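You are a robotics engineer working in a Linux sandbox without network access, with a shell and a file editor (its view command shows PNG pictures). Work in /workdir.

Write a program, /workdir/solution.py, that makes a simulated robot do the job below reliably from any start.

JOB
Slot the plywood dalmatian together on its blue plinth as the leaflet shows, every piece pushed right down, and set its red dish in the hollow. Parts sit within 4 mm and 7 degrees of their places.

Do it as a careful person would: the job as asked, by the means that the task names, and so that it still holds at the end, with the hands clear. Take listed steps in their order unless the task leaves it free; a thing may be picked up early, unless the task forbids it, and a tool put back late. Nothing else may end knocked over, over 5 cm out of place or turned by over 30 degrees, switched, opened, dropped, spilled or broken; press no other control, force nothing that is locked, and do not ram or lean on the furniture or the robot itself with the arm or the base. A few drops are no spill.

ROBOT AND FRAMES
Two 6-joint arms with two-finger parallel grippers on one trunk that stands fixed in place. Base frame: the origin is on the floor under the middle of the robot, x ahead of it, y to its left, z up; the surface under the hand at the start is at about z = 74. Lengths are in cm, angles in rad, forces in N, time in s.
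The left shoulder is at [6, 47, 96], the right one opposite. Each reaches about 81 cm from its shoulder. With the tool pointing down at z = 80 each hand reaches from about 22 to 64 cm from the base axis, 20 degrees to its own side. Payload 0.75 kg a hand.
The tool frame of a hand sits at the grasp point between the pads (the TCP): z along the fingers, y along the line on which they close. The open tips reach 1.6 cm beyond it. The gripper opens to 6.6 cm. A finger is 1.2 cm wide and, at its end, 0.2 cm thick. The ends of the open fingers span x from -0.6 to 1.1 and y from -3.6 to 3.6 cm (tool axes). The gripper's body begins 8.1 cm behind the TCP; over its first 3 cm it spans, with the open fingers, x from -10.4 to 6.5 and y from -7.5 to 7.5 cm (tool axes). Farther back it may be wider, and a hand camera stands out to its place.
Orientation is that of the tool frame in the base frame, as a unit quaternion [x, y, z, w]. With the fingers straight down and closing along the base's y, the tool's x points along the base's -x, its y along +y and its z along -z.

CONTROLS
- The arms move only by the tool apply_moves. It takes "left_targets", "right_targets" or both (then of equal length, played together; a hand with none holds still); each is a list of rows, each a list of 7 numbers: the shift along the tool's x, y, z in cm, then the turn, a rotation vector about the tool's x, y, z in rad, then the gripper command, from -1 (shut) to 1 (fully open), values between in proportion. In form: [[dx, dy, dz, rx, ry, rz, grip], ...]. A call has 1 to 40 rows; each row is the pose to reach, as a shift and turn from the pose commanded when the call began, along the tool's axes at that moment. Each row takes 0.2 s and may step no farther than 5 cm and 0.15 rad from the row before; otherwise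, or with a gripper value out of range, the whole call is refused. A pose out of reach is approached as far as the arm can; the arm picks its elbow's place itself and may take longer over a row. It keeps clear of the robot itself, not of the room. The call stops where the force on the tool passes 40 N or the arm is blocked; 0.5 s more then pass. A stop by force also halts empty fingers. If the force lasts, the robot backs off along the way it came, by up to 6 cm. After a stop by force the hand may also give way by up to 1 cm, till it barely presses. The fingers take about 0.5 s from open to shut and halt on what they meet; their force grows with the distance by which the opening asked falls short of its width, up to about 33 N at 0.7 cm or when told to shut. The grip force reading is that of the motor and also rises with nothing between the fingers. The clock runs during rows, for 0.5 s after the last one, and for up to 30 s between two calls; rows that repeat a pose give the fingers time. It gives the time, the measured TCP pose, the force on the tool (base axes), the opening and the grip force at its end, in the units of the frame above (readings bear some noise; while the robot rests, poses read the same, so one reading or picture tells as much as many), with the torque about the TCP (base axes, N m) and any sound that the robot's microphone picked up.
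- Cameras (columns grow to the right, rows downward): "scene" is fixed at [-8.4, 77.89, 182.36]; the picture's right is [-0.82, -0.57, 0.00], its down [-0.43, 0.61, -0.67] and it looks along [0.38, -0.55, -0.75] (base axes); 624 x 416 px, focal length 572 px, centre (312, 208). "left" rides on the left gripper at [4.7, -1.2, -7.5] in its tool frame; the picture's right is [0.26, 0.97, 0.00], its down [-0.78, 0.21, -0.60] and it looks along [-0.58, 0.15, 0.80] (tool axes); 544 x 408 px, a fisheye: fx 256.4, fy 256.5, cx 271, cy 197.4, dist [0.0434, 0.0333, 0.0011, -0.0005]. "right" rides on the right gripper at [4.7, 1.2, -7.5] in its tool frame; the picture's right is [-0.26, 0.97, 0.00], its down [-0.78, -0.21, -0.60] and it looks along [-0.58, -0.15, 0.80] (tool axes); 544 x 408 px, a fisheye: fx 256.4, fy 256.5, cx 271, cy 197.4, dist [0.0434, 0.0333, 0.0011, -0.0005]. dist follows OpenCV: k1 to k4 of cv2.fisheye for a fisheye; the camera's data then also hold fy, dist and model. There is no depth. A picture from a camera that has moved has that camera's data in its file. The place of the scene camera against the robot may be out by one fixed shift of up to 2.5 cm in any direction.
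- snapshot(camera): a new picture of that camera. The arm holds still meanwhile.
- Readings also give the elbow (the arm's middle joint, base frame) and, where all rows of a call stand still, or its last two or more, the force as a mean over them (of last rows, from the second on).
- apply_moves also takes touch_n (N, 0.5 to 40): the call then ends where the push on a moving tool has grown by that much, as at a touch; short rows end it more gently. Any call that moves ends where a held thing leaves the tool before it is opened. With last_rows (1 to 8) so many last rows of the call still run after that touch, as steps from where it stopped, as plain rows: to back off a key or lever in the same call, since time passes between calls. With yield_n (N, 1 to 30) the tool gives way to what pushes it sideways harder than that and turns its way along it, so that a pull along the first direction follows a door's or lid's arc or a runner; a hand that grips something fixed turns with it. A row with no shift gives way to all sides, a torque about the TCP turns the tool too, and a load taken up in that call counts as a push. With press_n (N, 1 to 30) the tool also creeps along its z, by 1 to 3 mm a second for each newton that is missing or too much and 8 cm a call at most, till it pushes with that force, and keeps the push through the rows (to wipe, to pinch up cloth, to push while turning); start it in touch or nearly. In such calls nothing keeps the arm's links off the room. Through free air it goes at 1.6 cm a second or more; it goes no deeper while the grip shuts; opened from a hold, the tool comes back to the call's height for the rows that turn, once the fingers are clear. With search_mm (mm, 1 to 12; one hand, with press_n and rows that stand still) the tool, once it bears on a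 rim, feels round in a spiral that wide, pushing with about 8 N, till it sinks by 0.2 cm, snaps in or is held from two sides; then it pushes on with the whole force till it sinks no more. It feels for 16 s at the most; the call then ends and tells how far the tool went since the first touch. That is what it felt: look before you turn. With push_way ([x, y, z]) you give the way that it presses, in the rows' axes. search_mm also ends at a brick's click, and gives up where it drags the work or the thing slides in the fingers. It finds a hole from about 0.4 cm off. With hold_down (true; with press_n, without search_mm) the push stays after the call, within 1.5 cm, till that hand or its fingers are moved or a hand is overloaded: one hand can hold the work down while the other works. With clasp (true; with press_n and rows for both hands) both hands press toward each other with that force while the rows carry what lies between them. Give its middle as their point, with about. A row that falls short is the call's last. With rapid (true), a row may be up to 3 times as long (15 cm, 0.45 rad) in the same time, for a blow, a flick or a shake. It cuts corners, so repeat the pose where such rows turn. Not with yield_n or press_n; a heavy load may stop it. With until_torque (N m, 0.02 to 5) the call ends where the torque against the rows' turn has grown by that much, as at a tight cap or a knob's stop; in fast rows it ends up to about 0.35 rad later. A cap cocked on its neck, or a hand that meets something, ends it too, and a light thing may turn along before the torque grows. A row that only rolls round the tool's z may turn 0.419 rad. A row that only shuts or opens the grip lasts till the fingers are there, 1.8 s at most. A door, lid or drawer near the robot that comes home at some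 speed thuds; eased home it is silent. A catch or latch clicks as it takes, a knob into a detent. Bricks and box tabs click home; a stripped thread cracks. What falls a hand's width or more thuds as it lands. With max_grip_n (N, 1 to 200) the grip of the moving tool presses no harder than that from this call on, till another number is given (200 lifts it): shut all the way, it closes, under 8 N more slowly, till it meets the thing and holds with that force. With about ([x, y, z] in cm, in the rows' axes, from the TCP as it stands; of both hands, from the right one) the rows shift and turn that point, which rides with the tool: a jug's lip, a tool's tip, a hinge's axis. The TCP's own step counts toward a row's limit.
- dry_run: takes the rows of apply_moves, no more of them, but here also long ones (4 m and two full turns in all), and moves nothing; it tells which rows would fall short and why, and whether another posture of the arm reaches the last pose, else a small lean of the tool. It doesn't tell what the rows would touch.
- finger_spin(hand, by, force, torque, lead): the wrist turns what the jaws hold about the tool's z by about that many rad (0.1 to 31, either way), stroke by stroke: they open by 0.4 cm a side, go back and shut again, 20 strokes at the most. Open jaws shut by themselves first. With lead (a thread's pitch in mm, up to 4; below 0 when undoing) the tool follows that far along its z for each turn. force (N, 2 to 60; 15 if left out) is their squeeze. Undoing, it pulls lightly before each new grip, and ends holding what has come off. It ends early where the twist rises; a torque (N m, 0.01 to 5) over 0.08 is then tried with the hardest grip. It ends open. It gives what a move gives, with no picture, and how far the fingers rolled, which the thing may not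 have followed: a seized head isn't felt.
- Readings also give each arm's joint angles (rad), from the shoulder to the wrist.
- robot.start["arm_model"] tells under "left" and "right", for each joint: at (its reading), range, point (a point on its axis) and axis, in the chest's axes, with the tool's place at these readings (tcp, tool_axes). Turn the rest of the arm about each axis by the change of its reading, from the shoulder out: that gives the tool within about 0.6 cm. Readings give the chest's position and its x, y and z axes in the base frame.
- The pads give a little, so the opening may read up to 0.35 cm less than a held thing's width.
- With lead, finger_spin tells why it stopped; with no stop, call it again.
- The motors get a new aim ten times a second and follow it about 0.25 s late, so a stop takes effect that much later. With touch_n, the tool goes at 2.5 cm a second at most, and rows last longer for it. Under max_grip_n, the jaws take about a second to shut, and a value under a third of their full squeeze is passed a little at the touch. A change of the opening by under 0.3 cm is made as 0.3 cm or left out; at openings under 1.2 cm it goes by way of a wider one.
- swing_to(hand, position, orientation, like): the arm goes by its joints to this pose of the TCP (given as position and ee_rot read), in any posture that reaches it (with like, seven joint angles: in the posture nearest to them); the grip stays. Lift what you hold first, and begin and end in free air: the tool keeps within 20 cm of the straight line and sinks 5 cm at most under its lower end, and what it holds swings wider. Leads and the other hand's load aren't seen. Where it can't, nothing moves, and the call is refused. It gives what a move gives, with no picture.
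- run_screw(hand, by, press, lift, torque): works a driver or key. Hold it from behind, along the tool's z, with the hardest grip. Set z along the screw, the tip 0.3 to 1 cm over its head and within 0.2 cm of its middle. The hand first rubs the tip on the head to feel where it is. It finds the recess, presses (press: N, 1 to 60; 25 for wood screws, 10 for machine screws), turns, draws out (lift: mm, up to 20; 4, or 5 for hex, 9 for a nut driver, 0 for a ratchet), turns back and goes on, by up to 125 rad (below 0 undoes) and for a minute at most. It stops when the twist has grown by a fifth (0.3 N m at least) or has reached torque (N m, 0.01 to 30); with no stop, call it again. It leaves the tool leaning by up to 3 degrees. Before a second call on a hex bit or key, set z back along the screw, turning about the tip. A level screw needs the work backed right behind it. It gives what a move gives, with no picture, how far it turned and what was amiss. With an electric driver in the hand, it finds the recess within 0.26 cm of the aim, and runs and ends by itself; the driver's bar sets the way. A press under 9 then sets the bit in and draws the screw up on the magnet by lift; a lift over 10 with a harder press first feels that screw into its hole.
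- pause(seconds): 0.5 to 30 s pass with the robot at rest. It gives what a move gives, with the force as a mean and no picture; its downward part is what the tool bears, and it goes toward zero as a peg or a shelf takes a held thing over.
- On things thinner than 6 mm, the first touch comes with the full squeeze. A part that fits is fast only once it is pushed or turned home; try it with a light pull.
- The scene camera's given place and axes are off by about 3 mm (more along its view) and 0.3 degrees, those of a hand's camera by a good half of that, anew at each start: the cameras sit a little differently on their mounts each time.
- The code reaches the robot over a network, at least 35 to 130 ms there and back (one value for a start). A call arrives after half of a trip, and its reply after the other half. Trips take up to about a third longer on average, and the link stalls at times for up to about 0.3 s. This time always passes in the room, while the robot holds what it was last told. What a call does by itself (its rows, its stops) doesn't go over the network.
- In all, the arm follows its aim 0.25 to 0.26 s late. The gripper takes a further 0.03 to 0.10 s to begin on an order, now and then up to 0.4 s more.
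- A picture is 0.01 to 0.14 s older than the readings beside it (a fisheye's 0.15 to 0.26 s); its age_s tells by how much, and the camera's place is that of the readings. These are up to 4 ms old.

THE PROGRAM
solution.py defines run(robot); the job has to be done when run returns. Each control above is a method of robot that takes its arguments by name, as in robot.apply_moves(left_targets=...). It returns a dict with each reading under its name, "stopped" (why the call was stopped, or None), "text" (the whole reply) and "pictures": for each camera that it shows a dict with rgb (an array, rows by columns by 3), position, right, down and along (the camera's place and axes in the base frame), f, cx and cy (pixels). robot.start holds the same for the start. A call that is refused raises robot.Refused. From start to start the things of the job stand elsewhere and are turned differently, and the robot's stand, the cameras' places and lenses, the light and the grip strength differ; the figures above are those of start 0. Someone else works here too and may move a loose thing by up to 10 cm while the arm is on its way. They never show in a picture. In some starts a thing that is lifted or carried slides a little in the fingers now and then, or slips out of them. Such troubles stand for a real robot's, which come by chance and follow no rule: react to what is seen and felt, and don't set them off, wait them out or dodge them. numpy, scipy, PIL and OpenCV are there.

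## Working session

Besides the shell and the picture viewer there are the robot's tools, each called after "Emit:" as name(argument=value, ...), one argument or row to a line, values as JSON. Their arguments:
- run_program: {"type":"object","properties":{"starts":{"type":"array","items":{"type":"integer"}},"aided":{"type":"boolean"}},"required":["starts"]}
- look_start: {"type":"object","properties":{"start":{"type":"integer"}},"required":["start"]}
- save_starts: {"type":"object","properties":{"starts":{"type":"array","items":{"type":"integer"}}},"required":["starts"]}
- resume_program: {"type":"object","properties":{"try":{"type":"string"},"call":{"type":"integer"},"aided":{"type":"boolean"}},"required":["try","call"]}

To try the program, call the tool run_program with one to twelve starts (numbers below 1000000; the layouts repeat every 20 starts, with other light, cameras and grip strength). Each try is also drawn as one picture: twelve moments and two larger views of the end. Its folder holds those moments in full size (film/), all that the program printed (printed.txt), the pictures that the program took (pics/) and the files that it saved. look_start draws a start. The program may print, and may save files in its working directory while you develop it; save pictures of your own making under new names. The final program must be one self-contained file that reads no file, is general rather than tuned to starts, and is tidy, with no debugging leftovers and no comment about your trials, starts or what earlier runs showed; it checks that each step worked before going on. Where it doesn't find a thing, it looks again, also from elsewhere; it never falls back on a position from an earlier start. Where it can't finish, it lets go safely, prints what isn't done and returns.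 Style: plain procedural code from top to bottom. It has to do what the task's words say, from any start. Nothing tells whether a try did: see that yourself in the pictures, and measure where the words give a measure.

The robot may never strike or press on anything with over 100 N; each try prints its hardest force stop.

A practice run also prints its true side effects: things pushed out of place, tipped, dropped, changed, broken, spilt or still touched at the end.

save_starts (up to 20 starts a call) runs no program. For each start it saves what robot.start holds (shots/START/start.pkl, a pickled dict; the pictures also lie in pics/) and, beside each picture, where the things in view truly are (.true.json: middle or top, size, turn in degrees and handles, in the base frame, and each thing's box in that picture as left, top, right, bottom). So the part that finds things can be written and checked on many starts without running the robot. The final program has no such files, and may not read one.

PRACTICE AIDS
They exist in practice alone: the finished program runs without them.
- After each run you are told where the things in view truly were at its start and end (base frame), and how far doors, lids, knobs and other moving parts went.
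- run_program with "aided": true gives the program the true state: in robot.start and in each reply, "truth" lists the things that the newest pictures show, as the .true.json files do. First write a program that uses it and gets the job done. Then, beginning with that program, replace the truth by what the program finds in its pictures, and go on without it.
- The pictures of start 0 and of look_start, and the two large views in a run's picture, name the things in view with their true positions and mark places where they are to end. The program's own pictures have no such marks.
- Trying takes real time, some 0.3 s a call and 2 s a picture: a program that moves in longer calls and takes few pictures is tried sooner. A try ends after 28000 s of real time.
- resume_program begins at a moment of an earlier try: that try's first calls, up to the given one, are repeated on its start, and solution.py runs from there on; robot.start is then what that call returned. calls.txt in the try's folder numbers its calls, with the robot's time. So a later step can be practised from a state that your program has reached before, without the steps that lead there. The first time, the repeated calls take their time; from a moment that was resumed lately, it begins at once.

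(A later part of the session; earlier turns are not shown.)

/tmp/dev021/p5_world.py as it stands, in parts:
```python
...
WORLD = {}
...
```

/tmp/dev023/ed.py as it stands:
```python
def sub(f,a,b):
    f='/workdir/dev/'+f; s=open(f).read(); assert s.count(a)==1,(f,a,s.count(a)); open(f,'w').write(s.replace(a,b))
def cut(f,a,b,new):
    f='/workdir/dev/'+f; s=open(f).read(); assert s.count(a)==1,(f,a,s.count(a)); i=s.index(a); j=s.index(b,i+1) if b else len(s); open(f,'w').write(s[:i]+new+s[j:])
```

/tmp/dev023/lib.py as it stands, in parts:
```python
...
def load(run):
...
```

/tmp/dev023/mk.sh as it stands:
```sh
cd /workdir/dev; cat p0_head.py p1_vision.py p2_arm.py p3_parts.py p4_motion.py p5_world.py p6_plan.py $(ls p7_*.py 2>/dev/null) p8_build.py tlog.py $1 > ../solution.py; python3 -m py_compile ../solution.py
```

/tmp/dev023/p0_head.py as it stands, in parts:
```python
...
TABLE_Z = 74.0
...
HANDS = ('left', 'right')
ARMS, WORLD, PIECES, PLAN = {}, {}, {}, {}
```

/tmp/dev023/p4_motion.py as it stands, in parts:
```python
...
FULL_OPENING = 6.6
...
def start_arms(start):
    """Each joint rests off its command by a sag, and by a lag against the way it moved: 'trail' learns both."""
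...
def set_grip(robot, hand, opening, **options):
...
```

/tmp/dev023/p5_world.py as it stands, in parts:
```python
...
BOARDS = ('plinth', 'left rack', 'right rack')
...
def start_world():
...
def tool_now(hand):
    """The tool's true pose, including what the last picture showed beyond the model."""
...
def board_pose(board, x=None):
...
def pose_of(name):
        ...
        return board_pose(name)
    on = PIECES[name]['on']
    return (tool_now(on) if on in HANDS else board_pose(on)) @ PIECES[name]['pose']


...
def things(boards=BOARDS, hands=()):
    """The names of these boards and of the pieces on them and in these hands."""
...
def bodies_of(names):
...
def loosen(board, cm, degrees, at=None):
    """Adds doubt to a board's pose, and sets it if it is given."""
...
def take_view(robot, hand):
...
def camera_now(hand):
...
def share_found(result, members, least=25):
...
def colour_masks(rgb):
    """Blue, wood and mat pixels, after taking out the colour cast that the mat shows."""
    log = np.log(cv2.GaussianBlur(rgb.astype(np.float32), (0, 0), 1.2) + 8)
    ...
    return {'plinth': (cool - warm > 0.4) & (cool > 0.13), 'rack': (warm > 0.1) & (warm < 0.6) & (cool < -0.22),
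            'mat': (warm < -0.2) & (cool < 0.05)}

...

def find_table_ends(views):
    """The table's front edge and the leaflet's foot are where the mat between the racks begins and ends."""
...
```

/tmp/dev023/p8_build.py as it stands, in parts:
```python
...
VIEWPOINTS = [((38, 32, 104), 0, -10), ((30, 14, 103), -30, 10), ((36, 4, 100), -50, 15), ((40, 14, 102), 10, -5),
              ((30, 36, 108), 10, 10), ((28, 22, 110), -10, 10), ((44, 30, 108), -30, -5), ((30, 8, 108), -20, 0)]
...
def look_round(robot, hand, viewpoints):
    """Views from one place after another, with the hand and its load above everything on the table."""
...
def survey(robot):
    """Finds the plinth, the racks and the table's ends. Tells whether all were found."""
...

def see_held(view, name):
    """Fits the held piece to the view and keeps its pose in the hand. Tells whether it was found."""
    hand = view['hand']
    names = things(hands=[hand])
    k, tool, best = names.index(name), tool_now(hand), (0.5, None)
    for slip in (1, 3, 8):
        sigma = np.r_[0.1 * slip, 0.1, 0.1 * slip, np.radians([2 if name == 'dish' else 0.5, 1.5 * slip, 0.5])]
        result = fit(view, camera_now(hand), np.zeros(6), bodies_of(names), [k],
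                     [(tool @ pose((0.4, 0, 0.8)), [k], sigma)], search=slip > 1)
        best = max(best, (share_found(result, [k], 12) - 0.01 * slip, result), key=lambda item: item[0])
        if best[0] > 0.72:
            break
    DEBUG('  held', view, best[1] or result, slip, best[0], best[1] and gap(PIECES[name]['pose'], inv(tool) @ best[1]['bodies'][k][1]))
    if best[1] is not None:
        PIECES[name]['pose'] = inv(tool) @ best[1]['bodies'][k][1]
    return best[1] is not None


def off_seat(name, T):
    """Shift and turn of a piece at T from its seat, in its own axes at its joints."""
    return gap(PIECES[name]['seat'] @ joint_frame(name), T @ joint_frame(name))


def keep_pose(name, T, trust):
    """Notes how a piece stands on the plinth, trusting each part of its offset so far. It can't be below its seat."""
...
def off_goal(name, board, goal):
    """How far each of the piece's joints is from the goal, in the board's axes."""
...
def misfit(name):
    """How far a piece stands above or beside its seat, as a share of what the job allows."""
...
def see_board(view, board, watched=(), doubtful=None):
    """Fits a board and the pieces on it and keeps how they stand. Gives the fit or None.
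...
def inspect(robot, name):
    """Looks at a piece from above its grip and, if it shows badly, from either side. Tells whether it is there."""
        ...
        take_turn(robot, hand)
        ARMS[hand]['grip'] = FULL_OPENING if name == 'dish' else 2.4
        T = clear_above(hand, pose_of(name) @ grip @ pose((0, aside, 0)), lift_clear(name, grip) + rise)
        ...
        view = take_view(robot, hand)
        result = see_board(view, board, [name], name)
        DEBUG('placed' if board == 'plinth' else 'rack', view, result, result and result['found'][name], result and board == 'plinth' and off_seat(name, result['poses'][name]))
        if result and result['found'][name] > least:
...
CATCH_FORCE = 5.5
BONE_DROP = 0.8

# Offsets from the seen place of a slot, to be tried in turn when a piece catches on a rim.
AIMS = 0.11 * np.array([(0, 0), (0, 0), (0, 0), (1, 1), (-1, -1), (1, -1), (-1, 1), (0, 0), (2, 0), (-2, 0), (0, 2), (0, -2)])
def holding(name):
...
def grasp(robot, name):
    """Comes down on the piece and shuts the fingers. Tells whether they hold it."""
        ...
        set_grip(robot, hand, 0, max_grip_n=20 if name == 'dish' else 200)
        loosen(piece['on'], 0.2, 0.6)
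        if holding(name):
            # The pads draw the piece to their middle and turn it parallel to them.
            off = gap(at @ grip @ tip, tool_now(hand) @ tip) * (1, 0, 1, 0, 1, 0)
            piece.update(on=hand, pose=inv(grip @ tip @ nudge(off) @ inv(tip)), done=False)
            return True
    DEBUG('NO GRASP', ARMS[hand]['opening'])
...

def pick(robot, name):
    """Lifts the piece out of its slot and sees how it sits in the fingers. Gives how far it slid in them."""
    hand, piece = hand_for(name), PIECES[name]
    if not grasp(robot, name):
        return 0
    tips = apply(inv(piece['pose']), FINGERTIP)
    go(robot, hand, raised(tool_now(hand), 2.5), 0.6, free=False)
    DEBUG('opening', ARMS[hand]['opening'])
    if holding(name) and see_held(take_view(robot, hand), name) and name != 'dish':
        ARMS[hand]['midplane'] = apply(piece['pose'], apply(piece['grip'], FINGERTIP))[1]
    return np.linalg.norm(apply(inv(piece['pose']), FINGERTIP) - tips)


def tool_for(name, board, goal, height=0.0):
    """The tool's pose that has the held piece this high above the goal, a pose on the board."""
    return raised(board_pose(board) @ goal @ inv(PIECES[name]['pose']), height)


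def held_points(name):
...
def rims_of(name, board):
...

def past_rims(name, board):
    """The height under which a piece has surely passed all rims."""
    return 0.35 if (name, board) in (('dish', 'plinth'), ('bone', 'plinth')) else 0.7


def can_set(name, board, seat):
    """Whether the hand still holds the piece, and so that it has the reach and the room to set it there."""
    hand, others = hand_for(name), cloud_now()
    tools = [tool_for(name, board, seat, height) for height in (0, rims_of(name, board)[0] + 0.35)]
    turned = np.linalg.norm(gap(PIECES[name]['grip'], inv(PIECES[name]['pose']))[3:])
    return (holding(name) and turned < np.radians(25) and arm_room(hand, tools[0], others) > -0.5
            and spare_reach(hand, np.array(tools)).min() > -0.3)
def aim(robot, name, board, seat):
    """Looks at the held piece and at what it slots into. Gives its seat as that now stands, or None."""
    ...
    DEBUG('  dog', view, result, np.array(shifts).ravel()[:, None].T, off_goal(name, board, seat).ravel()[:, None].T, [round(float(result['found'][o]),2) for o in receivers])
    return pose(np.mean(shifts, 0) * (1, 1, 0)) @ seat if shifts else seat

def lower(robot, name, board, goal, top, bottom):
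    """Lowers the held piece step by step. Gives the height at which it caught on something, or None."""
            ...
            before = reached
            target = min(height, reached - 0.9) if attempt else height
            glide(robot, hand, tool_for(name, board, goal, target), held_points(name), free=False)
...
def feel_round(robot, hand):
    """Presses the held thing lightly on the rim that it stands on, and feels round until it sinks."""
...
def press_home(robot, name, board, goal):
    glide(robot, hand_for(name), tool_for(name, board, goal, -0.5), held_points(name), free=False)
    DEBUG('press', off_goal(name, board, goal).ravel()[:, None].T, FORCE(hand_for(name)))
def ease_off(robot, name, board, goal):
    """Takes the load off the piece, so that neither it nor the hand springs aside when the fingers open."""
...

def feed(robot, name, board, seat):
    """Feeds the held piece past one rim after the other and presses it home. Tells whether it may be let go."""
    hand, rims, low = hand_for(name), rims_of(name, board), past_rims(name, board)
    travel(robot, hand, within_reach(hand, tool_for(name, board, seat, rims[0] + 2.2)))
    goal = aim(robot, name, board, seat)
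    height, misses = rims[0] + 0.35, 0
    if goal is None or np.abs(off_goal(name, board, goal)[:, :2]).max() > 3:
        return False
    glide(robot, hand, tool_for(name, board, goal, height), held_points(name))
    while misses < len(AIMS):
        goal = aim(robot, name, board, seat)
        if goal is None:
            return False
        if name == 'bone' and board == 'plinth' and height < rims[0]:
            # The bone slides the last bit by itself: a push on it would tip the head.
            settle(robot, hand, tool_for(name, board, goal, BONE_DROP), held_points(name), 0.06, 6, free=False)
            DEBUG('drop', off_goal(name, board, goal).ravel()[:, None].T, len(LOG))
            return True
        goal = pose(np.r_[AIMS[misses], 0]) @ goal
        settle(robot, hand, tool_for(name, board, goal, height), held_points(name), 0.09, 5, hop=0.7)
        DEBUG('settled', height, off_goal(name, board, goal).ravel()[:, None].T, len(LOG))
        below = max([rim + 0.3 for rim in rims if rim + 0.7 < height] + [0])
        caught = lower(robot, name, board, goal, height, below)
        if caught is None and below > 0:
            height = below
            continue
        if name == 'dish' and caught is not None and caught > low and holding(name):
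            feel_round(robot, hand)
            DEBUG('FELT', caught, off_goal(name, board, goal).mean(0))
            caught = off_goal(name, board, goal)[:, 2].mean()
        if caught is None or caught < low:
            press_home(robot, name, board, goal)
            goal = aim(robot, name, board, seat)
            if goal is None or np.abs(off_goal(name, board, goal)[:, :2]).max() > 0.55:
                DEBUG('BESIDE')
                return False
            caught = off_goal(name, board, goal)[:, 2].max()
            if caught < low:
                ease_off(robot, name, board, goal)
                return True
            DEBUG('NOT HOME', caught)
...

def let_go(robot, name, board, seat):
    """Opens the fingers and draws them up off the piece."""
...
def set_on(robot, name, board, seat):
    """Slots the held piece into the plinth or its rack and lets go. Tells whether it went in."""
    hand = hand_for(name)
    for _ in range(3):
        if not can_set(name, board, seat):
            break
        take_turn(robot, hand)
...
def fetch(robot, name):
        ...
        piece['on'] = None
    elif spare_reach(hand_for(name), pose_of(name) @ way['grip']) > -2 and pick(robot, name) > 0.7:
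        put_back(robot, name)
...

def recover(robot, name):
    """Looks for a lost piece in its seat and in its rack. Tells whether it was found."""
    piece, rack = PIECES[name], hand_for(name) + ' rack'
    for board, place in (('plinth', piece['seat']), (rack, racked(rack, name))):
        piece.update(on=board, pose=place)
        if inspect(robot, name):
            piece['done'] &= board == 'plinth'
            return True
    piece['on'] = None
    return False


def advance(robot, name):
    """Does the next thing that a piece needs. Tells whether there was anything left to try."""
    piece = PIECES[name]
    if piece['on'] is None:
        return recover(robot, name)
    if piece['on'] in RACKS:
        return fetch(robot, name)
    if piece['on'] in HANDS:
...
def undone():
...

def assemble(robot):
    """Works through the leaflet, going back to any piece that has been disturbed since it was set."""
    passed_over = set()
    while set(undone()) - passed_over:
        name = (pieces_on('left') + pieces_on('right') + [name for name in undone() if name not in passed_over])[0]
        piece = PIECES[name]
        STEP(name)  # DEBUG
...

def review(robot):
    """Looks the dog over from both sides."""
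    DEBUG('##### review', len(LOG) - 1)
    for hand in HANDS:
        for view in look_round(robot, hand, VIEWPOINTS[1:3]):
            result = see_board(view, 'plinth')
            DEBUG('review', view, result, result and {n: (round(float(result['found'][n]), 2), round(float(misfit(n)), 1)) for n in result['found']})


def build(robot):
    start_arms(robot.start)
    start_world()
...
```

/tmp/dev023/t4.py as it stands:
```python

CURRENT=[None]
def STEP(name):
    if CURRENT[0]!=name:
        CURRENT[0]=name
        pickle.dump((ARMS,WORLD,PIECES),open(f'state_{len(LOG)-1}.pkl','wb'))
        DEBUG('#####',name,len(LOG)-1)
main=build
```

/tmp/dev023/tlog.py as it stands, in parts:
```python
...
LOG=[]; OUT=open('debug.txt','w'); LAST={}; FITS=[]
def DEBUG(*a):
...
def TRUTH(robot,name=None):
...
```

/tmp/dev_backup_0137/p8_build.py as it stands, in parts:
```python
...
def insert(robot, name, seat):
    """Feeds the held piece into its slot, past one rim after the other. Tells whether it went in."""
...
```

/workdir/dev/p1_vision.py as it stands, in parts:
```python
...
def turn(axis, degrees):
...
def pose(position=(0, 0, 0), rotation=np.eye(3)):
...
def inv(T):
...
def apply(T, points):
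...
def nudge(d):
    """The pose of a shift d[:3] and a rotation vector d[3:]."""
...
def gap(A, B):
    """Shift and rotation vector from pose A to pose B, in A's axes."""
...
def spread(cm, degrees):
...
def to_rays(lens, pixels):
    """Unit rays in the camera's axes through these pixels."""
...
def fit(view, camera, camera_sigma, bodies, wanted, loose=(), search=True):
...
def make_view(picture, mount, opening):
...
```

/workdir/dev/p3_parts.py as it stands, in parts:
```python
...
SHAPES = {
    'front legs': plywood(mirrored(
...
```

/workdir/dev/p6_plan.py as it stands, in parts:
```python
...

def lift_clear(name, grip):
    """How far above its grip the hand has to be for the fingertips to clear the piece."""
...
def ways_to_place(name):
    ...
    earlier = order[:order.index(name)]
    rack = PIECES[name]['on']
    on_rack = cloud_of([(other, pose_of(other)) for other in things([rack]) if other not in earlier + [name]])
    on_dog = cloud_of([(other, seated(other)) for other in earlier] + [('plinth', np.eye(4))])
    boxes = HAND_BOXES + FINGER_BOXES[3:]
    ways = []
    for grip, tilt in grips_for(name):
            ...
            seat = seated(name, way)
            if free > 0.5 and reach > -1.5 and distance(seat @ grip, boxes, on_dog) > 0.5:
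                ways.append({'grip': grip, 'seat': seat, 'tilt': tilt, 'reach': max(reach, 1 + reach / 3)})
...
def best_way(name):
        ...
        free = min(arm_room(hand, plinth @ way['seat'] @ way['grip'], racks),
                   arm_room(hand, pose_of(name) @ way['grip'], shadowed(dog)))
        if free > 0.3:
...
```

```bash
cd /workdir && python3 - <<'E'
import sys; sys.path.insert(0,'/workdir/dev')
from ed import *
cut('p8_build.py','def see_held(view, name):','def off_seat','''def see_held(view, name):
    """Fits the held piece to the view and keeps its pose in the hand. Tells whether it was found.

    It is sought as it was last seen and as it was grasped, then farther off, which takes better evidence.
    """
    hand, piece = view['hand'], PIECES[name]
    names = things(hands=[hand])
    k, bodies, tool, best = names.index(name), bodies_of(names), tool_now(hand), (0.5, None)
    for start, slip, handicap in (('pose', 1, 0), ('grasped', 1, 0.02), ('pose', 3, 0.08), ('pose', 8, 0.16)):
        if best[0] > 0.9 - handicap:
            break
        bodies[k] = (bodies[k][0], tool @ piece[start])
        sigma = np.r_[0.1 * slip, 0.1, 0.1 * slip, np.radians([2 if name == 'dish' else 0.5, 1.5 * slip, 0.5])]
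        result = fit(view, camera_now(hand), np.zeros(6), bodies, [k], [(tool @ pose((0.4, 0, 0.8)), [k], sigma)],
                     search=slip > 1)
        result['handicap'] = handicap  # DEBUG
        best = max(best, (share_found(result, [k], 12) - handicap, result), key=lambda item: item[0])
    DEBUG('  held', view, best[1] or result, (best[1] or result)['handicap'], best[0], best[1] and gap(piece['grasped'], inv(tool) @ best[1]['bodies'][k][1]))
    if best[1] is not None:
        piece['pose'] = inv(tool) @ best[1]['bodies'][k][1]
    return best[1] is not None


''')
sub('p8_build.py',"""            piece.update(on=hand, pose=inv(grip @ tip @ nudge(off) @ inv(tip)), done=False)
""","""            held = inv(grip @ tip @ nudge(off) @ inv(tip))
            piece.update(on=hand, pose=held, grasped=held, done=False)
""")
cut('p8_build.py','def pick(robot, name):','def tool_for','''def pick(robot, name):
    """Lifts the piece out of its slot and sees how it sits in the fingers. Tells whether it has slid far in them."""
    hand, piece = hand_for(name), PIECES[name]
    if not grasp(robot, name):
        return False
    for _ in range(2):
        go(robot, hand, raised(tool_now(hand), 2.5), 0.6, free=False)
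        DEBUG('opening', ARMS[hand]['opening'])
        if not (holding(name) and see_held(take_view(robot, hand), name)):
            return False
        if np.linalg.norm(apply(piece['grasped'] @ inv(piece['pose']), FINGERTIP) - FINGERTIP) < 0.7:
            if name != 'dish':
                ARMS[hand]['midplane'] = apply(piece['pose'] @ piece['grip'], FINGERTIP)[1]
            return False
    return True


''')
sub('p8_build.py',"and pick(robot, name) > 0.7:","and pick(robot, name):")
cut('p8_build.py','def past_rims(name, board):','def can_set','''def past_rims(name, board):
    """The height under which a piece has surely passed all rims."""
    return min(rims_of(name, board)[-1] - 0.23, 0.9 if 'legs' in name else 0.7)


def lowest(name, board):
    """How low a piece is pressed. The bone is left to slide the last bit, as a push on it would tip the head."""
    return 0.15 if (name, board) == ('bone', 'plinth') else -0.5


''')
sub('p8_build.py',"return pose(np.mean(shifts, 0) * (1, 1, 0)) @ seat if shifts else seat","return pose(np.minimum(np.mean(shifts, 0), (np.inf, np.inf, 0))) @ seat if shifts else seat")
sub('p8_build.py',"target = min(height, reached - 0.9) if attempt else height","target = np.clip(reached - 0.9, lowest(name, board) - 0.3, height) if attempt else height")
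sub('p8_build.py',"tool_for(name, board, goal, -0.5), held","tool_for(name, board, goal, lowest(name, board)), held")
sub('p8_build.py',"BONE_DROP = 0.8\n","")
cut('p8_build.py','def feed(robot, name, board, seat):','def let_go','''def feed(robot, name, board, seat):
    """Feeds the held piece past one rim after the other and presses it home. Tells whether it may be let go."""
    hand, piece, rims = hand_for(name), PIECES[name], rims_of(name, board)
    travel(robot, hand, within_reach(hand, tool_for(name, board, seat, rims[0] + 2.2)))
    goal, height = aim(robot, name, board, seat), rims[0] + 0.35
    if goal is None or np.abs(off_goal(name, board, goal)[:, :2]).max() > 3:
        return False
    glide(robot, hand, tool_for(name, board, goal, height), held_points(name))
    while piece['misses'] < len(AIMS):
        goal = aim(robot, name, board, seat)
        if goal is None:
            return False
        goal = pose(np.r_[AIMS[piece['misses']], 0]) @ goal
        settle(robot, hand, tool_for(name, board, goal, height), held_points(name), 0.09, 5, hop=0.7)
        DEBUG('settled', height, off_goal(name, board, goal).ravel()[:, None].T, len(LOG))
        below = max([rim + 0.3 for rim in rims if rim + 0.7 < height] + [0])
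        caught = lower(robot, name, board, goal, height, max(below, lowest(name, board)))
        if caught is None and below > 0:
            height = below
            continue
        low = max(past_rims(name, board), rims[-1] - 0.7 if piece['misses'] > 1 else 0)
        if name == 'dish' and caught is not None and caught > low and holding(name):
            feel_round(robot, hand)
            DEBUG('FELT', caught, off_goal(name, board, goal).mean(0))
            caught = off_goal(name, board, goal)[:, 2].mean()
        if caught is None or caught < low:
            press_home(robot, name, board, goal)
            goal = aim(robot, name, board, seat)
            if goal is None or np.abs(off_goal(name, board, goal)[:, :2]).max() > 0.55:
                DEBUG('BESIDE')
                return False
            caught = off_goal(name, board, goal)[:, 2].max()
            if caught < low:
                ease_off(robot, name, board, goal)
                return True
            DEBUG('NOT HOME', caught)
        DEBUG('MISS', caught)
        piece['misses'], height = piece['misses'] + 1, max(caught, rims[-1]) + 0.35
        glide(robot, hand, tool_for(name, board, goal, height), held_points(name), hop=0.7, free=False)
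    return False


''')
sub('p8_build.py',"""    hand = hand_for(name)
    for _ in range(3):
        if not can_set(name, board, seat):
""","""    hand, piece = hand_for(name), PIECES[name]
    piece['misses'] = 0
    for _ in range(3):
        if piece['misses'] == len(AIMS) or not can_set(name, board, seat):
""")
sub('p8_build.py',"""            assemble(robot)
            if all(piece['done'] for piece in PIECES.values()):
                review(robot)
                assemble(robot)
""","""            assemble(robot)
            for _ in range(3):
                if not all(piece['done'] for piece in PIECES.values()) or review(robot):
                    break
                assemble(robot)
""")
cut('p8_build.py','def review(robot):','def build(robot)','''def review(robot):
    """Looks the dog over from both sides. Tells whether all is well."""
    DEBUG('##### review', len(LOG) - 1)
    for hand in HANDS:
        for view in look_round(robot, hand, VIEWPOINTS[1:3]):
            result = see_board(view, 'plinth')
            DEBUG('review', view, result, result and {n: (round(float(result['found'][n]), 2), round(float(misfit(n)), 1)) for n in result['found']})
    return not undone()


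''')
E
sh dev/mk.sh t4.py; cat dev/off.py
```

```text
import pickle,time,json,glob,sys
from PIL import Image
for f in ('p0_head','p1_vision','p2_arm','p3_parts','p4_motion','p5_world','p6_plan','p7_push'):
    try: exec(open(f'/workdir/dev/{f}.py').read())
    except FileNotFoundError: pass
_s=open('/workdir/dev/lib.py').read(); exec(_s[_s.index('np.set_print'):_s.index("exec(open('/workdir/dev/p2")])
class Replay:
    def __init__(s,run):
        s.L=pickle.load(open(f'/workdir/runs/{run}/log.pkl','rb')); s.start=s.L[0][1]; s.i=0
    def next(s):
        while s.i+1<len(s.L):
            s.i+=1; t,r,c=s.L[s.i]
            if 'left_position' in r: note_readings(r)
            if t.startswith('snap'): return take_view(s,list(r['pictures'])[0])
    def snapshot(s,camera): return s.L[s.i][1]
```

```bash
cd /workdir && python3 - <<'E'
import sys; sys.path.insert(0,'/workdir/dev')
from ed import *
sub('p5_world.py',"""    on = PIECES[name]['on']
    return (tool_now(on) if on in HANDS else board_pose(on)) @ PIECES[name]['pose']
""","""    on = PIECES[name]['on']
    return (tool_now(on) if on in HANDS else board_pose(on) if on in BOARDS else np.eye(4)) @ PIECES[name]['pose']
""")
sub('p5_world.py','''"""Blue, wood and mat pixels, after''','''"""Blue, wood, mat and red pixels, after''')
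sub('p5_world.py',"""            'mat': (warm < -0.2) & (cool < 0.05)}""","""            'mat': (warm < -0.2) & (cool < 0.05), 'dish': warm > 0.7}""")
sub('p5_world.py',"""def find_table_ends(views):""",'''def spot_dish(view):
    """Looks for the dish at each red patch of the view and keeps where it stands. Tells whether it was found."""
    camera, best = camera_now(view['hand']), (0.55, None)
    others = bodies_of([name for name in things() if name != 'dish'])
    red = colour_masks(view['picture']['rgb'])['dish'] & view['free']
    sizes, middles = cv2.connectedComponentsWithStats(red.astype(np.uint8))[2:]
    for middle in middles[1:][sizes[1:, cv2.CC_STAT_AREA] > 200]:
        ray = camera[:3, :3] @ to_rays(view['picture'], middle)
        for z in TABLE_Z + np.array([1.2, 3.8]):
            T = pose(camera[:3, 3] + ray * (z - camera[2, 3]) / min(ray[2], -0.1))
            result = fit(view, camera, np.zeros(6), [(SHAPES['dish'], T)] + others, [0],
                         [(T, [0], np.r_[0.7, 0.7, 0.4, np.radians([4, 4, 0.1])])])
            DEBUG('   dish?', view, middle, z, share_found(result, [0], 40), result['bodies'][0][1][:3, 3])
            if T[0, 3] < WORLD['back']:
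                best = max(best, (share_found(result, [0], 40), result['bodies'][0][1]), key=lambda item: item[0])
    if best[1] is not None:
        PIECES['dish'].update(on='table', pose=best[1])
    return best[1] is not None


def find_table_ends(views):''')
sub('p6_plan.py',"""    rack = PIECES[name]['on']
    on_rack = cloud_of([(other, pose_of(other)) for other in things([rack]) if other not in earlier + [name]])
""","""    on_rack = cloud_of([(other, pose_of(other)) for other in things([hand + ' rack']) if other not in earlier + [name]])
""")
sub('p6_plan.py',"""    boxes = HAND_BOXES + FINGER_BOXES[3:]
    ways = []""","""    boxes = HAND_BOXES + (finger_boxes(FULL_OPENING) if name == 'dish' else FINGER_BOXES[3:])
    ways = []""")
sub('p6_plan.py',"""                   arm_room(hand, pose_of(name) @ way['grip'], shadowed(dog)))""","""                   arm_room(hand, pose_of(name) @ way['grip'], shadowed(dog), finger_boxes(wide_opening(name))))""")
sub('p6_plan.py',"""def lift_clear(name, grip):""",'''def wide_opening(name):
    """The opening with which the fingers come down on the piece."""
    return FULL_OPENING if name == 'dish' else 2.4


def lift_clear(name, grip):''')
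sub('p8_build.py',"ARMS[hand]['grip'] = FULL_OPENING if name == 'dish' else 2.4","ARMS[hand]['grip'] = wide_opening(name)")
sub('p8_build.py',"""        result = see_board(view, board, [name], name)
        DEBUG('placed'""","""        if board == 'table':
            if spot_dish(view):
                return True
            continue
        result = see_board(view, board, [name], name)
        DEBUG('placed'""")
sub('p8_build.py',"""        loosen(piece['on'], 0.2, 0.6)
""","""        if piece['on'] in BOARDS:
            loosen(piece['on'], 0.2, 0.6)
""")
sub('p8_build.py',"    if piece['on'] in RACKS:\n","    if piece['on'] in (*RACKS, 'table'):\n")
cut('p8_build.py','def recover(robot, name):','def advance','''def recover(robot, name):
    """Looks for a lost piece in its seat, then in its rack, and for the dish all round. Tells whether it was found."""
    piece, rack = PIECES[name], hand_for(name) + ' rack'
    piece.update(on='plinth', pose=piece['seat'])
    if inspect(robot, name):
        return True
    piece.update(on=None, done=False)
    if name == 'dish':
        return any(spot_dish(view) for hand in HANDS[::-1] for view in look_round(robot, hand, VIEWPOINTS))
    piece.update(on=rack, pose=racked(rack, name))
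    if not inspect(robot, name):
        piece['on'] = None
    return piece['on'] is not None


''')
cut('p8_build.py','def review(robot):','def build(robot)','''def review(robot):
    """Looks the dog over from both sides; if it doesn't show, each piece is in doubt. Tells whether all is well."""
    DEBUG('##### review', len(LOG) - 1)
    fits = [see_board(view, 'plinth') for hand in HANDS for view in look_round(robot, hand, VIEWPOINTS[1:3])]
    for result in fits: DEBUG('review', result, result and {n: (round(float(result['found'][n]), 2), round(float(misfit(n)), 1)) for n in result['found']})
    if not any(fits):
        for piece in PIECES.values():
            piece['amiss'] = True
    return not undone()


''')
E
sh dev/mk.sh t4.py; grep -n "dish" dev/p8_build.py | head -40; ls runs/020_start0 runs/022_start10; python3 - <<'E'
import pickle
L=pickle.load(open('/workdir/runs/020_start0/log.pkl','rb'))
print(len(L)); print([i for i in range(283,len(L)) if L[i][0].startswith('snap')])
E
```

```text
93:        sigma = np.r_[0.1 * slip, 0.1, 0.1 * slip, np.radians([2 if name == 'dish' else 0.5, 1.5 * slip, 0.5])]
112:    up = 2 if name == 'dish' else 1
130:    turned = off_seat(name, PIECES[name]['pose'])[3:5 if name == 'dish' else 6]
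135:    return TILTED if name == 'dish' else UNSEATED if is_set(name) else SLOT_PLAY
185:            if spot_dish(view):
259:    return arm['grip'] == 0 and arm['opening'] > (3 if name == 'dish' else 0.15)
264:    return 5.8 if name == 'dish' else 1.3 if 'rib' in name else 2.0
280:        set_grip(robot, hand, 0, max_grip_n=20 if name == 'dish' else 200)
306:            if name != 'dish':
430:        if name == 'dish' and caught is not None and caught > low and holding(name):
512:    lift = name in ('dish', 'bone') or off_goal(name, 'plinth', piece['seat'])[:, 2].max() > past_rims(name, 'plinth')
528:    """Looks for a lost piece in its seat, then in its rack, and for the dish all round. Tells whether it was found."""
534:    if name == 'dish':
535:        return any(spot_dish(view) for hand in HANDS[::-1] for view in look_round(robot, hand, VIEWPOINTS))
611:    print('Not done: ' + ', '.join(undone()) if undone() else 'The dog is built and its dish is set.')
runs/020_start0:
calls.txt
debug.txt
film
film.png
fits.pkl
log.pkl
pics
printed.txt
solution.py
state_18.pkl

runs/022_start10:
calls.txt
debug.txt
film
film.png
fits.pkl
log.pkl
pics
printed.txt
solution.py
330
[284, 286, 288, 290, 292, 295, 297, 299, 301, 303, 305, 307, 309, 312, 314, 316, 318, 320, 322, 324, 326, 328]
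```

View /workdir/runs/020_start0/film.png

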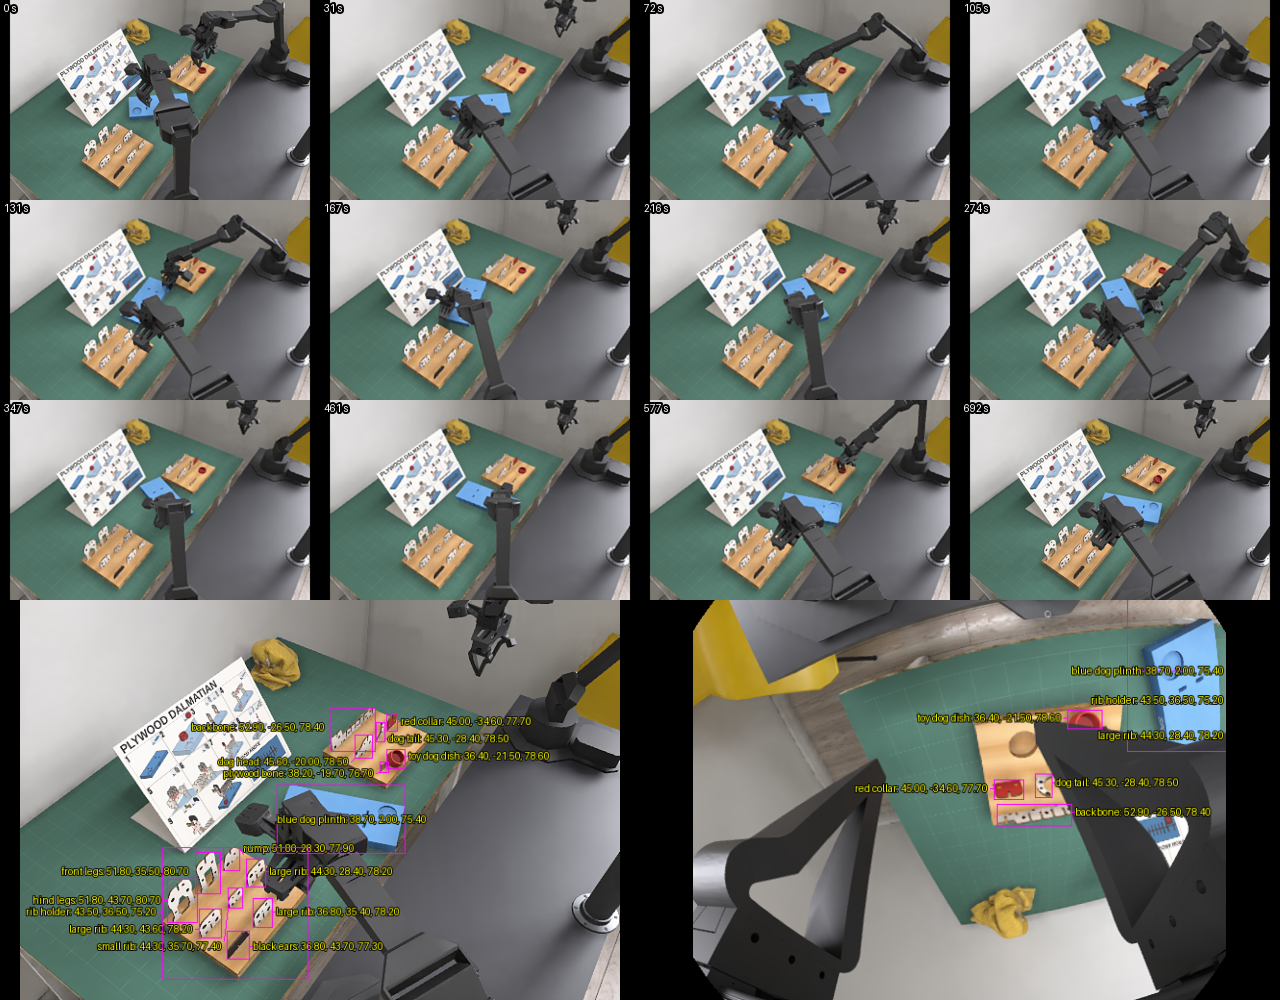

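```bash
cd /workdir && cat > /tmp/spot.py <<'E'
exec(open('/workdir/dev/off.py').read())
def DEBUG(*a): 
    if V: print(*[x for x in a if not isinstance(x,dict)])
V=len(sys.argv)>4
run=sys.argv[1]
L=pickle.load(open(f'/workdir/runs/{run}/log.pkl','rb')); F=pickle.load(open(f'/workdir/runs/{run}/fits.pkl','rb'))
start_arms(L[0][1]); start_world(); WORLD['back']=60; WORLD['front']=25
for i in range(int(sys.argv[2]),min(len(L),int(sys.argv[3]))):
    fs=[f for f in F if f['i']==i]
    if not fs: continue
    f=max(fs,key=lambda f:f['hits'].sum())
    view=dict(make_view(list(L[i][1]['pictures'].values())[0],f['mount'],f['opening']),hand=f['hand'])
    names=[n for n,T in f['bodies'] if n!='dish']
    bodies=[(SHAPES[n],T) for n,T in f['bodies'] if n!='dish']
    camera_now=lambda h:f['out']
    things=lambda:names
    bodies_of=lambda n:bodies
    t=time.time(); ok=spot_dish(view); T=PIECES['dish']['pose']
    print(i,ok,T[:3,3],round(np.degrees(np.arccos(T[2,2]))),T[:2,2],round(time.time()-t,1),[(x['centre'],x['tilt']) for x in L[i][1].get('truth',[]) if 'dish' in x['name']])
E
python3 /tmp/spot.py 020_start0 283 330 v
```

```text
284 False [ 5.  -5.8  1.2] 0 [0. 0.] 0.0 [([36.4, -21.5, 78.6], 31)]
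286 False [ 5.  -5.8  1.2] 0 [0. 0.] 0.0 [([36.4, -21.5, 78.6], 31)]
288 False [ 5.  -5.8  1.2] 0 [0. 0.] 0.0 [([36.4, -21.5, 78.6], 31)]
   dish? [477.83  44.39] 75.2 0.0 [ 39.58 -20.61  75.2 ]
   dish? [477.83  44.39] 77.8 0.09533898305084745 [ 37.05 -21.98  77.72]
   dish? [266.98 234.53] 75.2 0.0 [ 50.55 -37.99  75.2 ]
   dish? [266.98 234.53] 77.8 0.311351294811437 [ 46.11 -35.72  78.03]
290 False [ 5.  -5.8  1.2] 0 [0. 0.] 0.3 [([36.4, -21.5, 78.6], 31)]
   dish? [444.17  18.33] 75.2 0.0 [ 39.74 -20.38  75.2 ]
   dish? [444.17  18.33] 77.8 0.18735362997658078 [ 37.15 -21.87  77.56]
   dish? [267.88 184.01] 75.2 0.0 [ 48.44 -36.89  75.2 ]
   dish? [267.88 184.01] 77.8 0.10412874305451227 [ 45.09 -35.25  77.6 ]
292 False [ 5.  -5.8  1.2] 0 [0. 0.] 0.2 [([36.4, -21.5, 78.6], 31)]
295 False [ 5.  -5.8  1.2] 0 [0. 0.] 0.0 [([36.4, -21.5, 78.6], 31)]
   dish? [139.67 169.78] 75.2 0.0 [ 36.57 -19.52  75.2 ]
   dish? [139.67 169.78] 77.8 0.09217088403569994 [ 36.66 -22.34  77.75]
297 False [ 5.  -5.8  1.2] 0 [0. 0.] 0.1 [([36.4, -21.5, 78.6], 31)]
   dish? [165.58 146.82] 75.2 0.0 [ 35.74 -20.14  75.2 ]
   dish? [165.58 146.82] 77.8 0.08815963455056526 [ 36.6  -22.22  77.72]
299 False [ 5.  -5.8  1.2] 0 [0. 0.] 0.1 [([36.4, -21.5, 78.6], 31)]
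301 False [ 5.  -5.8  1.2] 0 [0. 0.] 0.0 [([36.4, -21.5, 78.6], 31)]
303 False [ 5.  -5.8  1.2] 0 [0. 0.] 0.0 [([36.4, -21.5, 78.6], 31)]
305 False [ 5.  -5.8  1.2] 0 [0. 0.] 0.0 [([36.4, -21.5, 78.6], 31)]
307 False [ 5.  -5.8  1.2] 0 [0. 0.] 0.0 [([36.4, -21.5, 78.6], 31)]
   dish? [143.01 166.74] 75.2 0.0 [ 35.54 -19.05  75.2 ]
   dish? [143.01 166.74] 77.8 0.094745577304436 [ 36.67 -22.34  77.72]
309 False [ 5.  -5.8  1.2] 0 [0. 0.] 0.1 [([36.4, -21.5, 78.6], 31)]
   dish? [468.03  27.81] 75.2 0.0 [ 39.73 -20.54  75.2 ]
   dish? [468.03  27.81] 77.8 0.14784946236559138 [ 36.94 -21.95  77.63]
   dish? [257.41 223.44] 75.2 0.0 [ 49.6  -37.69  75.2 ]
   dish? [257.41 223.44] 77.8 0.16730565857059201 [ 45.86 -35.82  78.06]
312 False [ 5.  -5.8  1.2] 0 [0. 0.] 0.3 [([36.4, -21.5, 78.6], 31)]
   dish? [429.59  10.54] 75.2 0.0 [ 39.92 -20.71  75.2 ]
   dish? [429.59  10.54] 77.8 0.3643724696356275 [ 36.68 -22.11  77.47]
   dish? [258.67 176.37] 75.2 0.0 [ 47.99 -36.85  75.2 ]
   dish? [258.67 176.37] 77.8 0.10739690785034463 [ 44.92 -34.95  77.51]
314 False [ 5.  -5.8  1.2] 0 [0. 0.] 0.3 [([36.4, -21.5, 78.6], 31)]
   dish? [259.58 144.13] 75.2 0.0 [ 47.21 -36.48  75.2 ]
   dish? [259.58 144.13] 77.8 0.048597362646280826 [ 44.33 -35.16  77.51]
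316 False [ 5.  -5.8  1.2] 0 [0. 0.] 0.1 [([36.4, -21.5, 78.6], 31)]
318 False [ 5.  -5.8  1.2] 0 [0. 0.] 0.0 [([36.4, -21.5, 78.6], 31)]
320 False [ 5.  -5.8  1.2] 0 [0. 0.] 0.0 [([36.4, -21.5, 78.6], 31)]
322 False [ 5.  -5.8  1.2] 0 [0. 0.] 0.0 [([36.4, -21.5, 78.6], 31)]
   dish? [468.96  39.58] 75.2 0.0 [ 39.51 -20.45  75.2 ]
   dish? [468.96  39.58] 77.8 0.13507625272331156 [ 36.84 -21.99  77.73]
   dish? [257.86 227.49] 75.2 0.0 [ 50.08 -37.96  75.2 ]
   dish? [257.86 227.49] 77.8 0.3773782370285924 [ 45.92 -35.88  78.08]
324 False [ 5.  -5.8  1.2] 0 [0. 0.] 0.2 [([36.4, -21.5, 78.6], 31)]
   dish? [437.02  15.48] 75.2 0.0 [ 39.75 -20.57  75.2 ]
   dish? [437.02  15.48] 77.8 0.29503105590062106 [ 36.71 -22.07  77.46]
   dish? [263.22 183.73] 75.2 0.0 [ 48.22 -37.04  75.2 ]
   dish? [263.22 183.73] 77.8 0.14421107147428122 [ 44.94 -35.38  77.59]
326 False [ 5.  -5.8  1.2] 0 [0. 0.] 0.3 [([36.4, -21.5, 78.6], 31)]
   dish? [257.56 141.08] 75.2 0.0 [ 47.27 -36.51  75.2 ]
   dish? [257.56 141.08] 77.8 0.2282382617308545 [ 44.47 -35.11  77.48]
328 False [ 5.  -5.8  1.2] 0 [0. 0.] 0.1 [([36.4, -21.5, 78.6], 31)]
```

```bash
cd /workdir && python3 - <<'E'
import sys; sys.path.insert(0,'/workdir/dev')
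from ed import *
cut('p5_world.py','def spot_dish(view):','def find_table_ends','''def spot_dish(view):
    """Looks for the dish, level or leaning, at each red patch of the view and keeps how it stands.

    Tells whether it was found.
    """
    camera, best = camera_now(view['hand']), (0.55, None)
    others = bodies_of([name for name in things() if name != 'dish'])
    red = colour_masks(view['picture']['rgb'])['dish'] & view['free']
    sizes, middles = cv2.connectedComponentsWithStats(red.astype(np.uint8))[2:]
    rays = to_rays(view['picture'], middles[1:][sizes[1:, cv2.CC_STAT_AREA] > 200]) @ camera[:3, :3].T
    guesses = [(1.2, 0, 0), (3.8, 0, 0)] + [(z, way, 25) for z in (2.2, 4.5) for way in range(0, 360, 60)]
    for height, way, lean in guesses:
        for ray in rays[rays[:, 2] < -0.3]:
            T = pose(camera[:3, 3] + ray * (TABLE_Z + height - camera[2, 3]) / ray[2], turn('z', way) @ turn('y', lean))
            if best[0] > 0.75 or T[0, 3] > WORLD['back']:
                continue
            for cm, degrees in ((0.6, 5 + lean / 4), (0.3, 2 + lean / 6)):
                result = fit(view, camera, np.zeros(6), [(SHAPES['dish'], T)] + others, [0],
                             [(T, [0], spread(cm, (degrees, degrees, 0)))])
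                T = result['bodies'][0][1]
            if share_found(result, [0], 40) > 0.4: DEBUG('   dish?', view, height, way, lean, share_found(result, [0], 40), result, T[:3, 3], T[:2, 2])
            best = max(best, (share_found(result, [0], 40) - lean / 500, T), key=lambda item: item[0])
    if best[1] is not None:
        PIECES['dish'].update(on='table', pose=best[1])
    return best[1] is not None


''')
sub('p6_plan.py',"if free > 0.5 and reach > -1.5 and","if free > 0.5 and reach > -1.5 and abs(T[2, 1]) < 0.2 and")
E
python3 /tmp/spot.py 020_start0 283 330 v | grep -v False
cat > dev/t5.py <<'E'

def STEP(name): pass
def main(robot):
    start_arms(robot.start); start_world()
    if not survey(robot): return
    rng=np.random.default_rng(int(abs(robot.start['left_position'][0])*1000))
    piece=PIECES['dish']
    for trial in range(6):
        for _ in range(6):
            if piece['on']=='right': break
            if piece['on']=='plinth':
                inspect(robot,'dish'); pick(robot,'dish')
            else: advance(robot,'dish')
        if piece['on']!='right': DEBUG('NO DISH'); return
        rack=board_pose('right rack')@racked('right rack','dish'); seat=board_pose('plinth')@piece['seat']
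        f=rng.uniform(0.15,0.9); T=tool_for('dish','plinth',piece['seat'],rng.uniform(3,7))
        T[:2,3]+=(rack[:2,3]-seat[:2,3])*f
        travel(robot,'right',T)
        set_grip(robot,'right',6.6); robot.pause(seconds=1); ARMS['right']['grip']=0; set_grip(robot,'right',0)
        DEBUG('##### DROPPED',trial,f,len(LOG),TRUTH(robot,['dish']))
        for k in range(14):
            ok=advance(robot,'dish')
            DEBUG('advance',ok,piece['on'],piece['done'],piece['on'] and pose_of('dish')[:3,3],piece['on'] and pose_of('dish')[:2,2],len(LOG),TRUTH(robot,['dish']))
            if not ok or piece['done']: break
        if not piece['done']: DEBUG('GAVE UP'); return
E
sh dev/mk.sh t5.py
```

```text
   dish? 4.5 0 25 0.40377391337166557 [ 44.14 -34.97  78.54] [ 0.64 -0.13]
   dish? 4.5 120 25 0.688953488372093 [ 36.39 -21.94  78.3 ] [-0.46  0.13]
   dish? 4.5 180 25 0.8478964401294499 [ 36.21 -22.1   78.62] [-0.52  0.07]
290 True [ 36.21 -22.1   78.62] 32 [-0.52  0.07] 3.0 [([36.4, -21.5, 78.6], 31)]
   dish? 2.2 180 25 0.7778372514631042 [ 37.96 -20.29  76.33] [-0.58 -0.03]
   dish? 4.5 0 25 0.4016455459535567 [ 44.64 -35.08  78.72] [0.52 0.03]
   dish? 4.5 120 25 0.44285714285714284 [ 36.55 -21.84  78.  ] [-0.3   0.34]
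   dish? 4.5 180 25 0.9406528189910979 [ 36.49 -21.9   78.32] [-0.51  0.09]
292 True [ 36.49 -21.9   78.32] 31 [-0.51  0.09] 3.0 [([36.4, -21.5, 78.6], 31)]
   dish? 2.2 180 25 0.6199999999999992 [ 35.61 -20.61  76.77] [-0.56  0.04]
   dish? 4.5 180 25 0.9042553191489361 [ 36.14 -22.14  78.74] [-0.47  0.04]
299 True [ 36.14 -22.14  78.74] 28 [-0.47  0.04] 1.7 [([36.4, -21.5, 78.6], 31)]
   dish? 4.5 0 25 0.4818577942350426 [ 44.08 -34.98  78.56] [0.53 0.04]
   dish? 4.5 300 25 0.47535211267605637 [ 36.27 -22.16  78.29] [ 0.2  -0.37]
   dish? 4.5 0 25 0.4931972789115647 [ 36.74 -21.66  78.03] [ 0.48 -0.09]
   dish? 2.2 120 25 0.42974225945786954 [ 38.07 -20.64  76.13] [-0.53  0.26]
   dish? 2.2 180 25 0.46791443850267384 [ 37.97 -20.72  76.5 ] [-0.58  0.21]
   dish? 4.5 120 25 0.9439775910364145 [ 36.28 -21.97  78.29] [-0.5   0.11]
324 True [ 36.28 -21.97  78.29] 31 [-0.5   0.11] 2.6 [([36.4, -21.5, 78.6], 31)]
   dish? 2.2 180 25 0.846676417032416 [ 37.81 -20.44  76.23] [-0.56  0.05]
326 True [ 37.81 -20.44  76.23] 34 [-0.56  0.05] 1.3 [([36.4, -21.5, 78.6], 31)]
```

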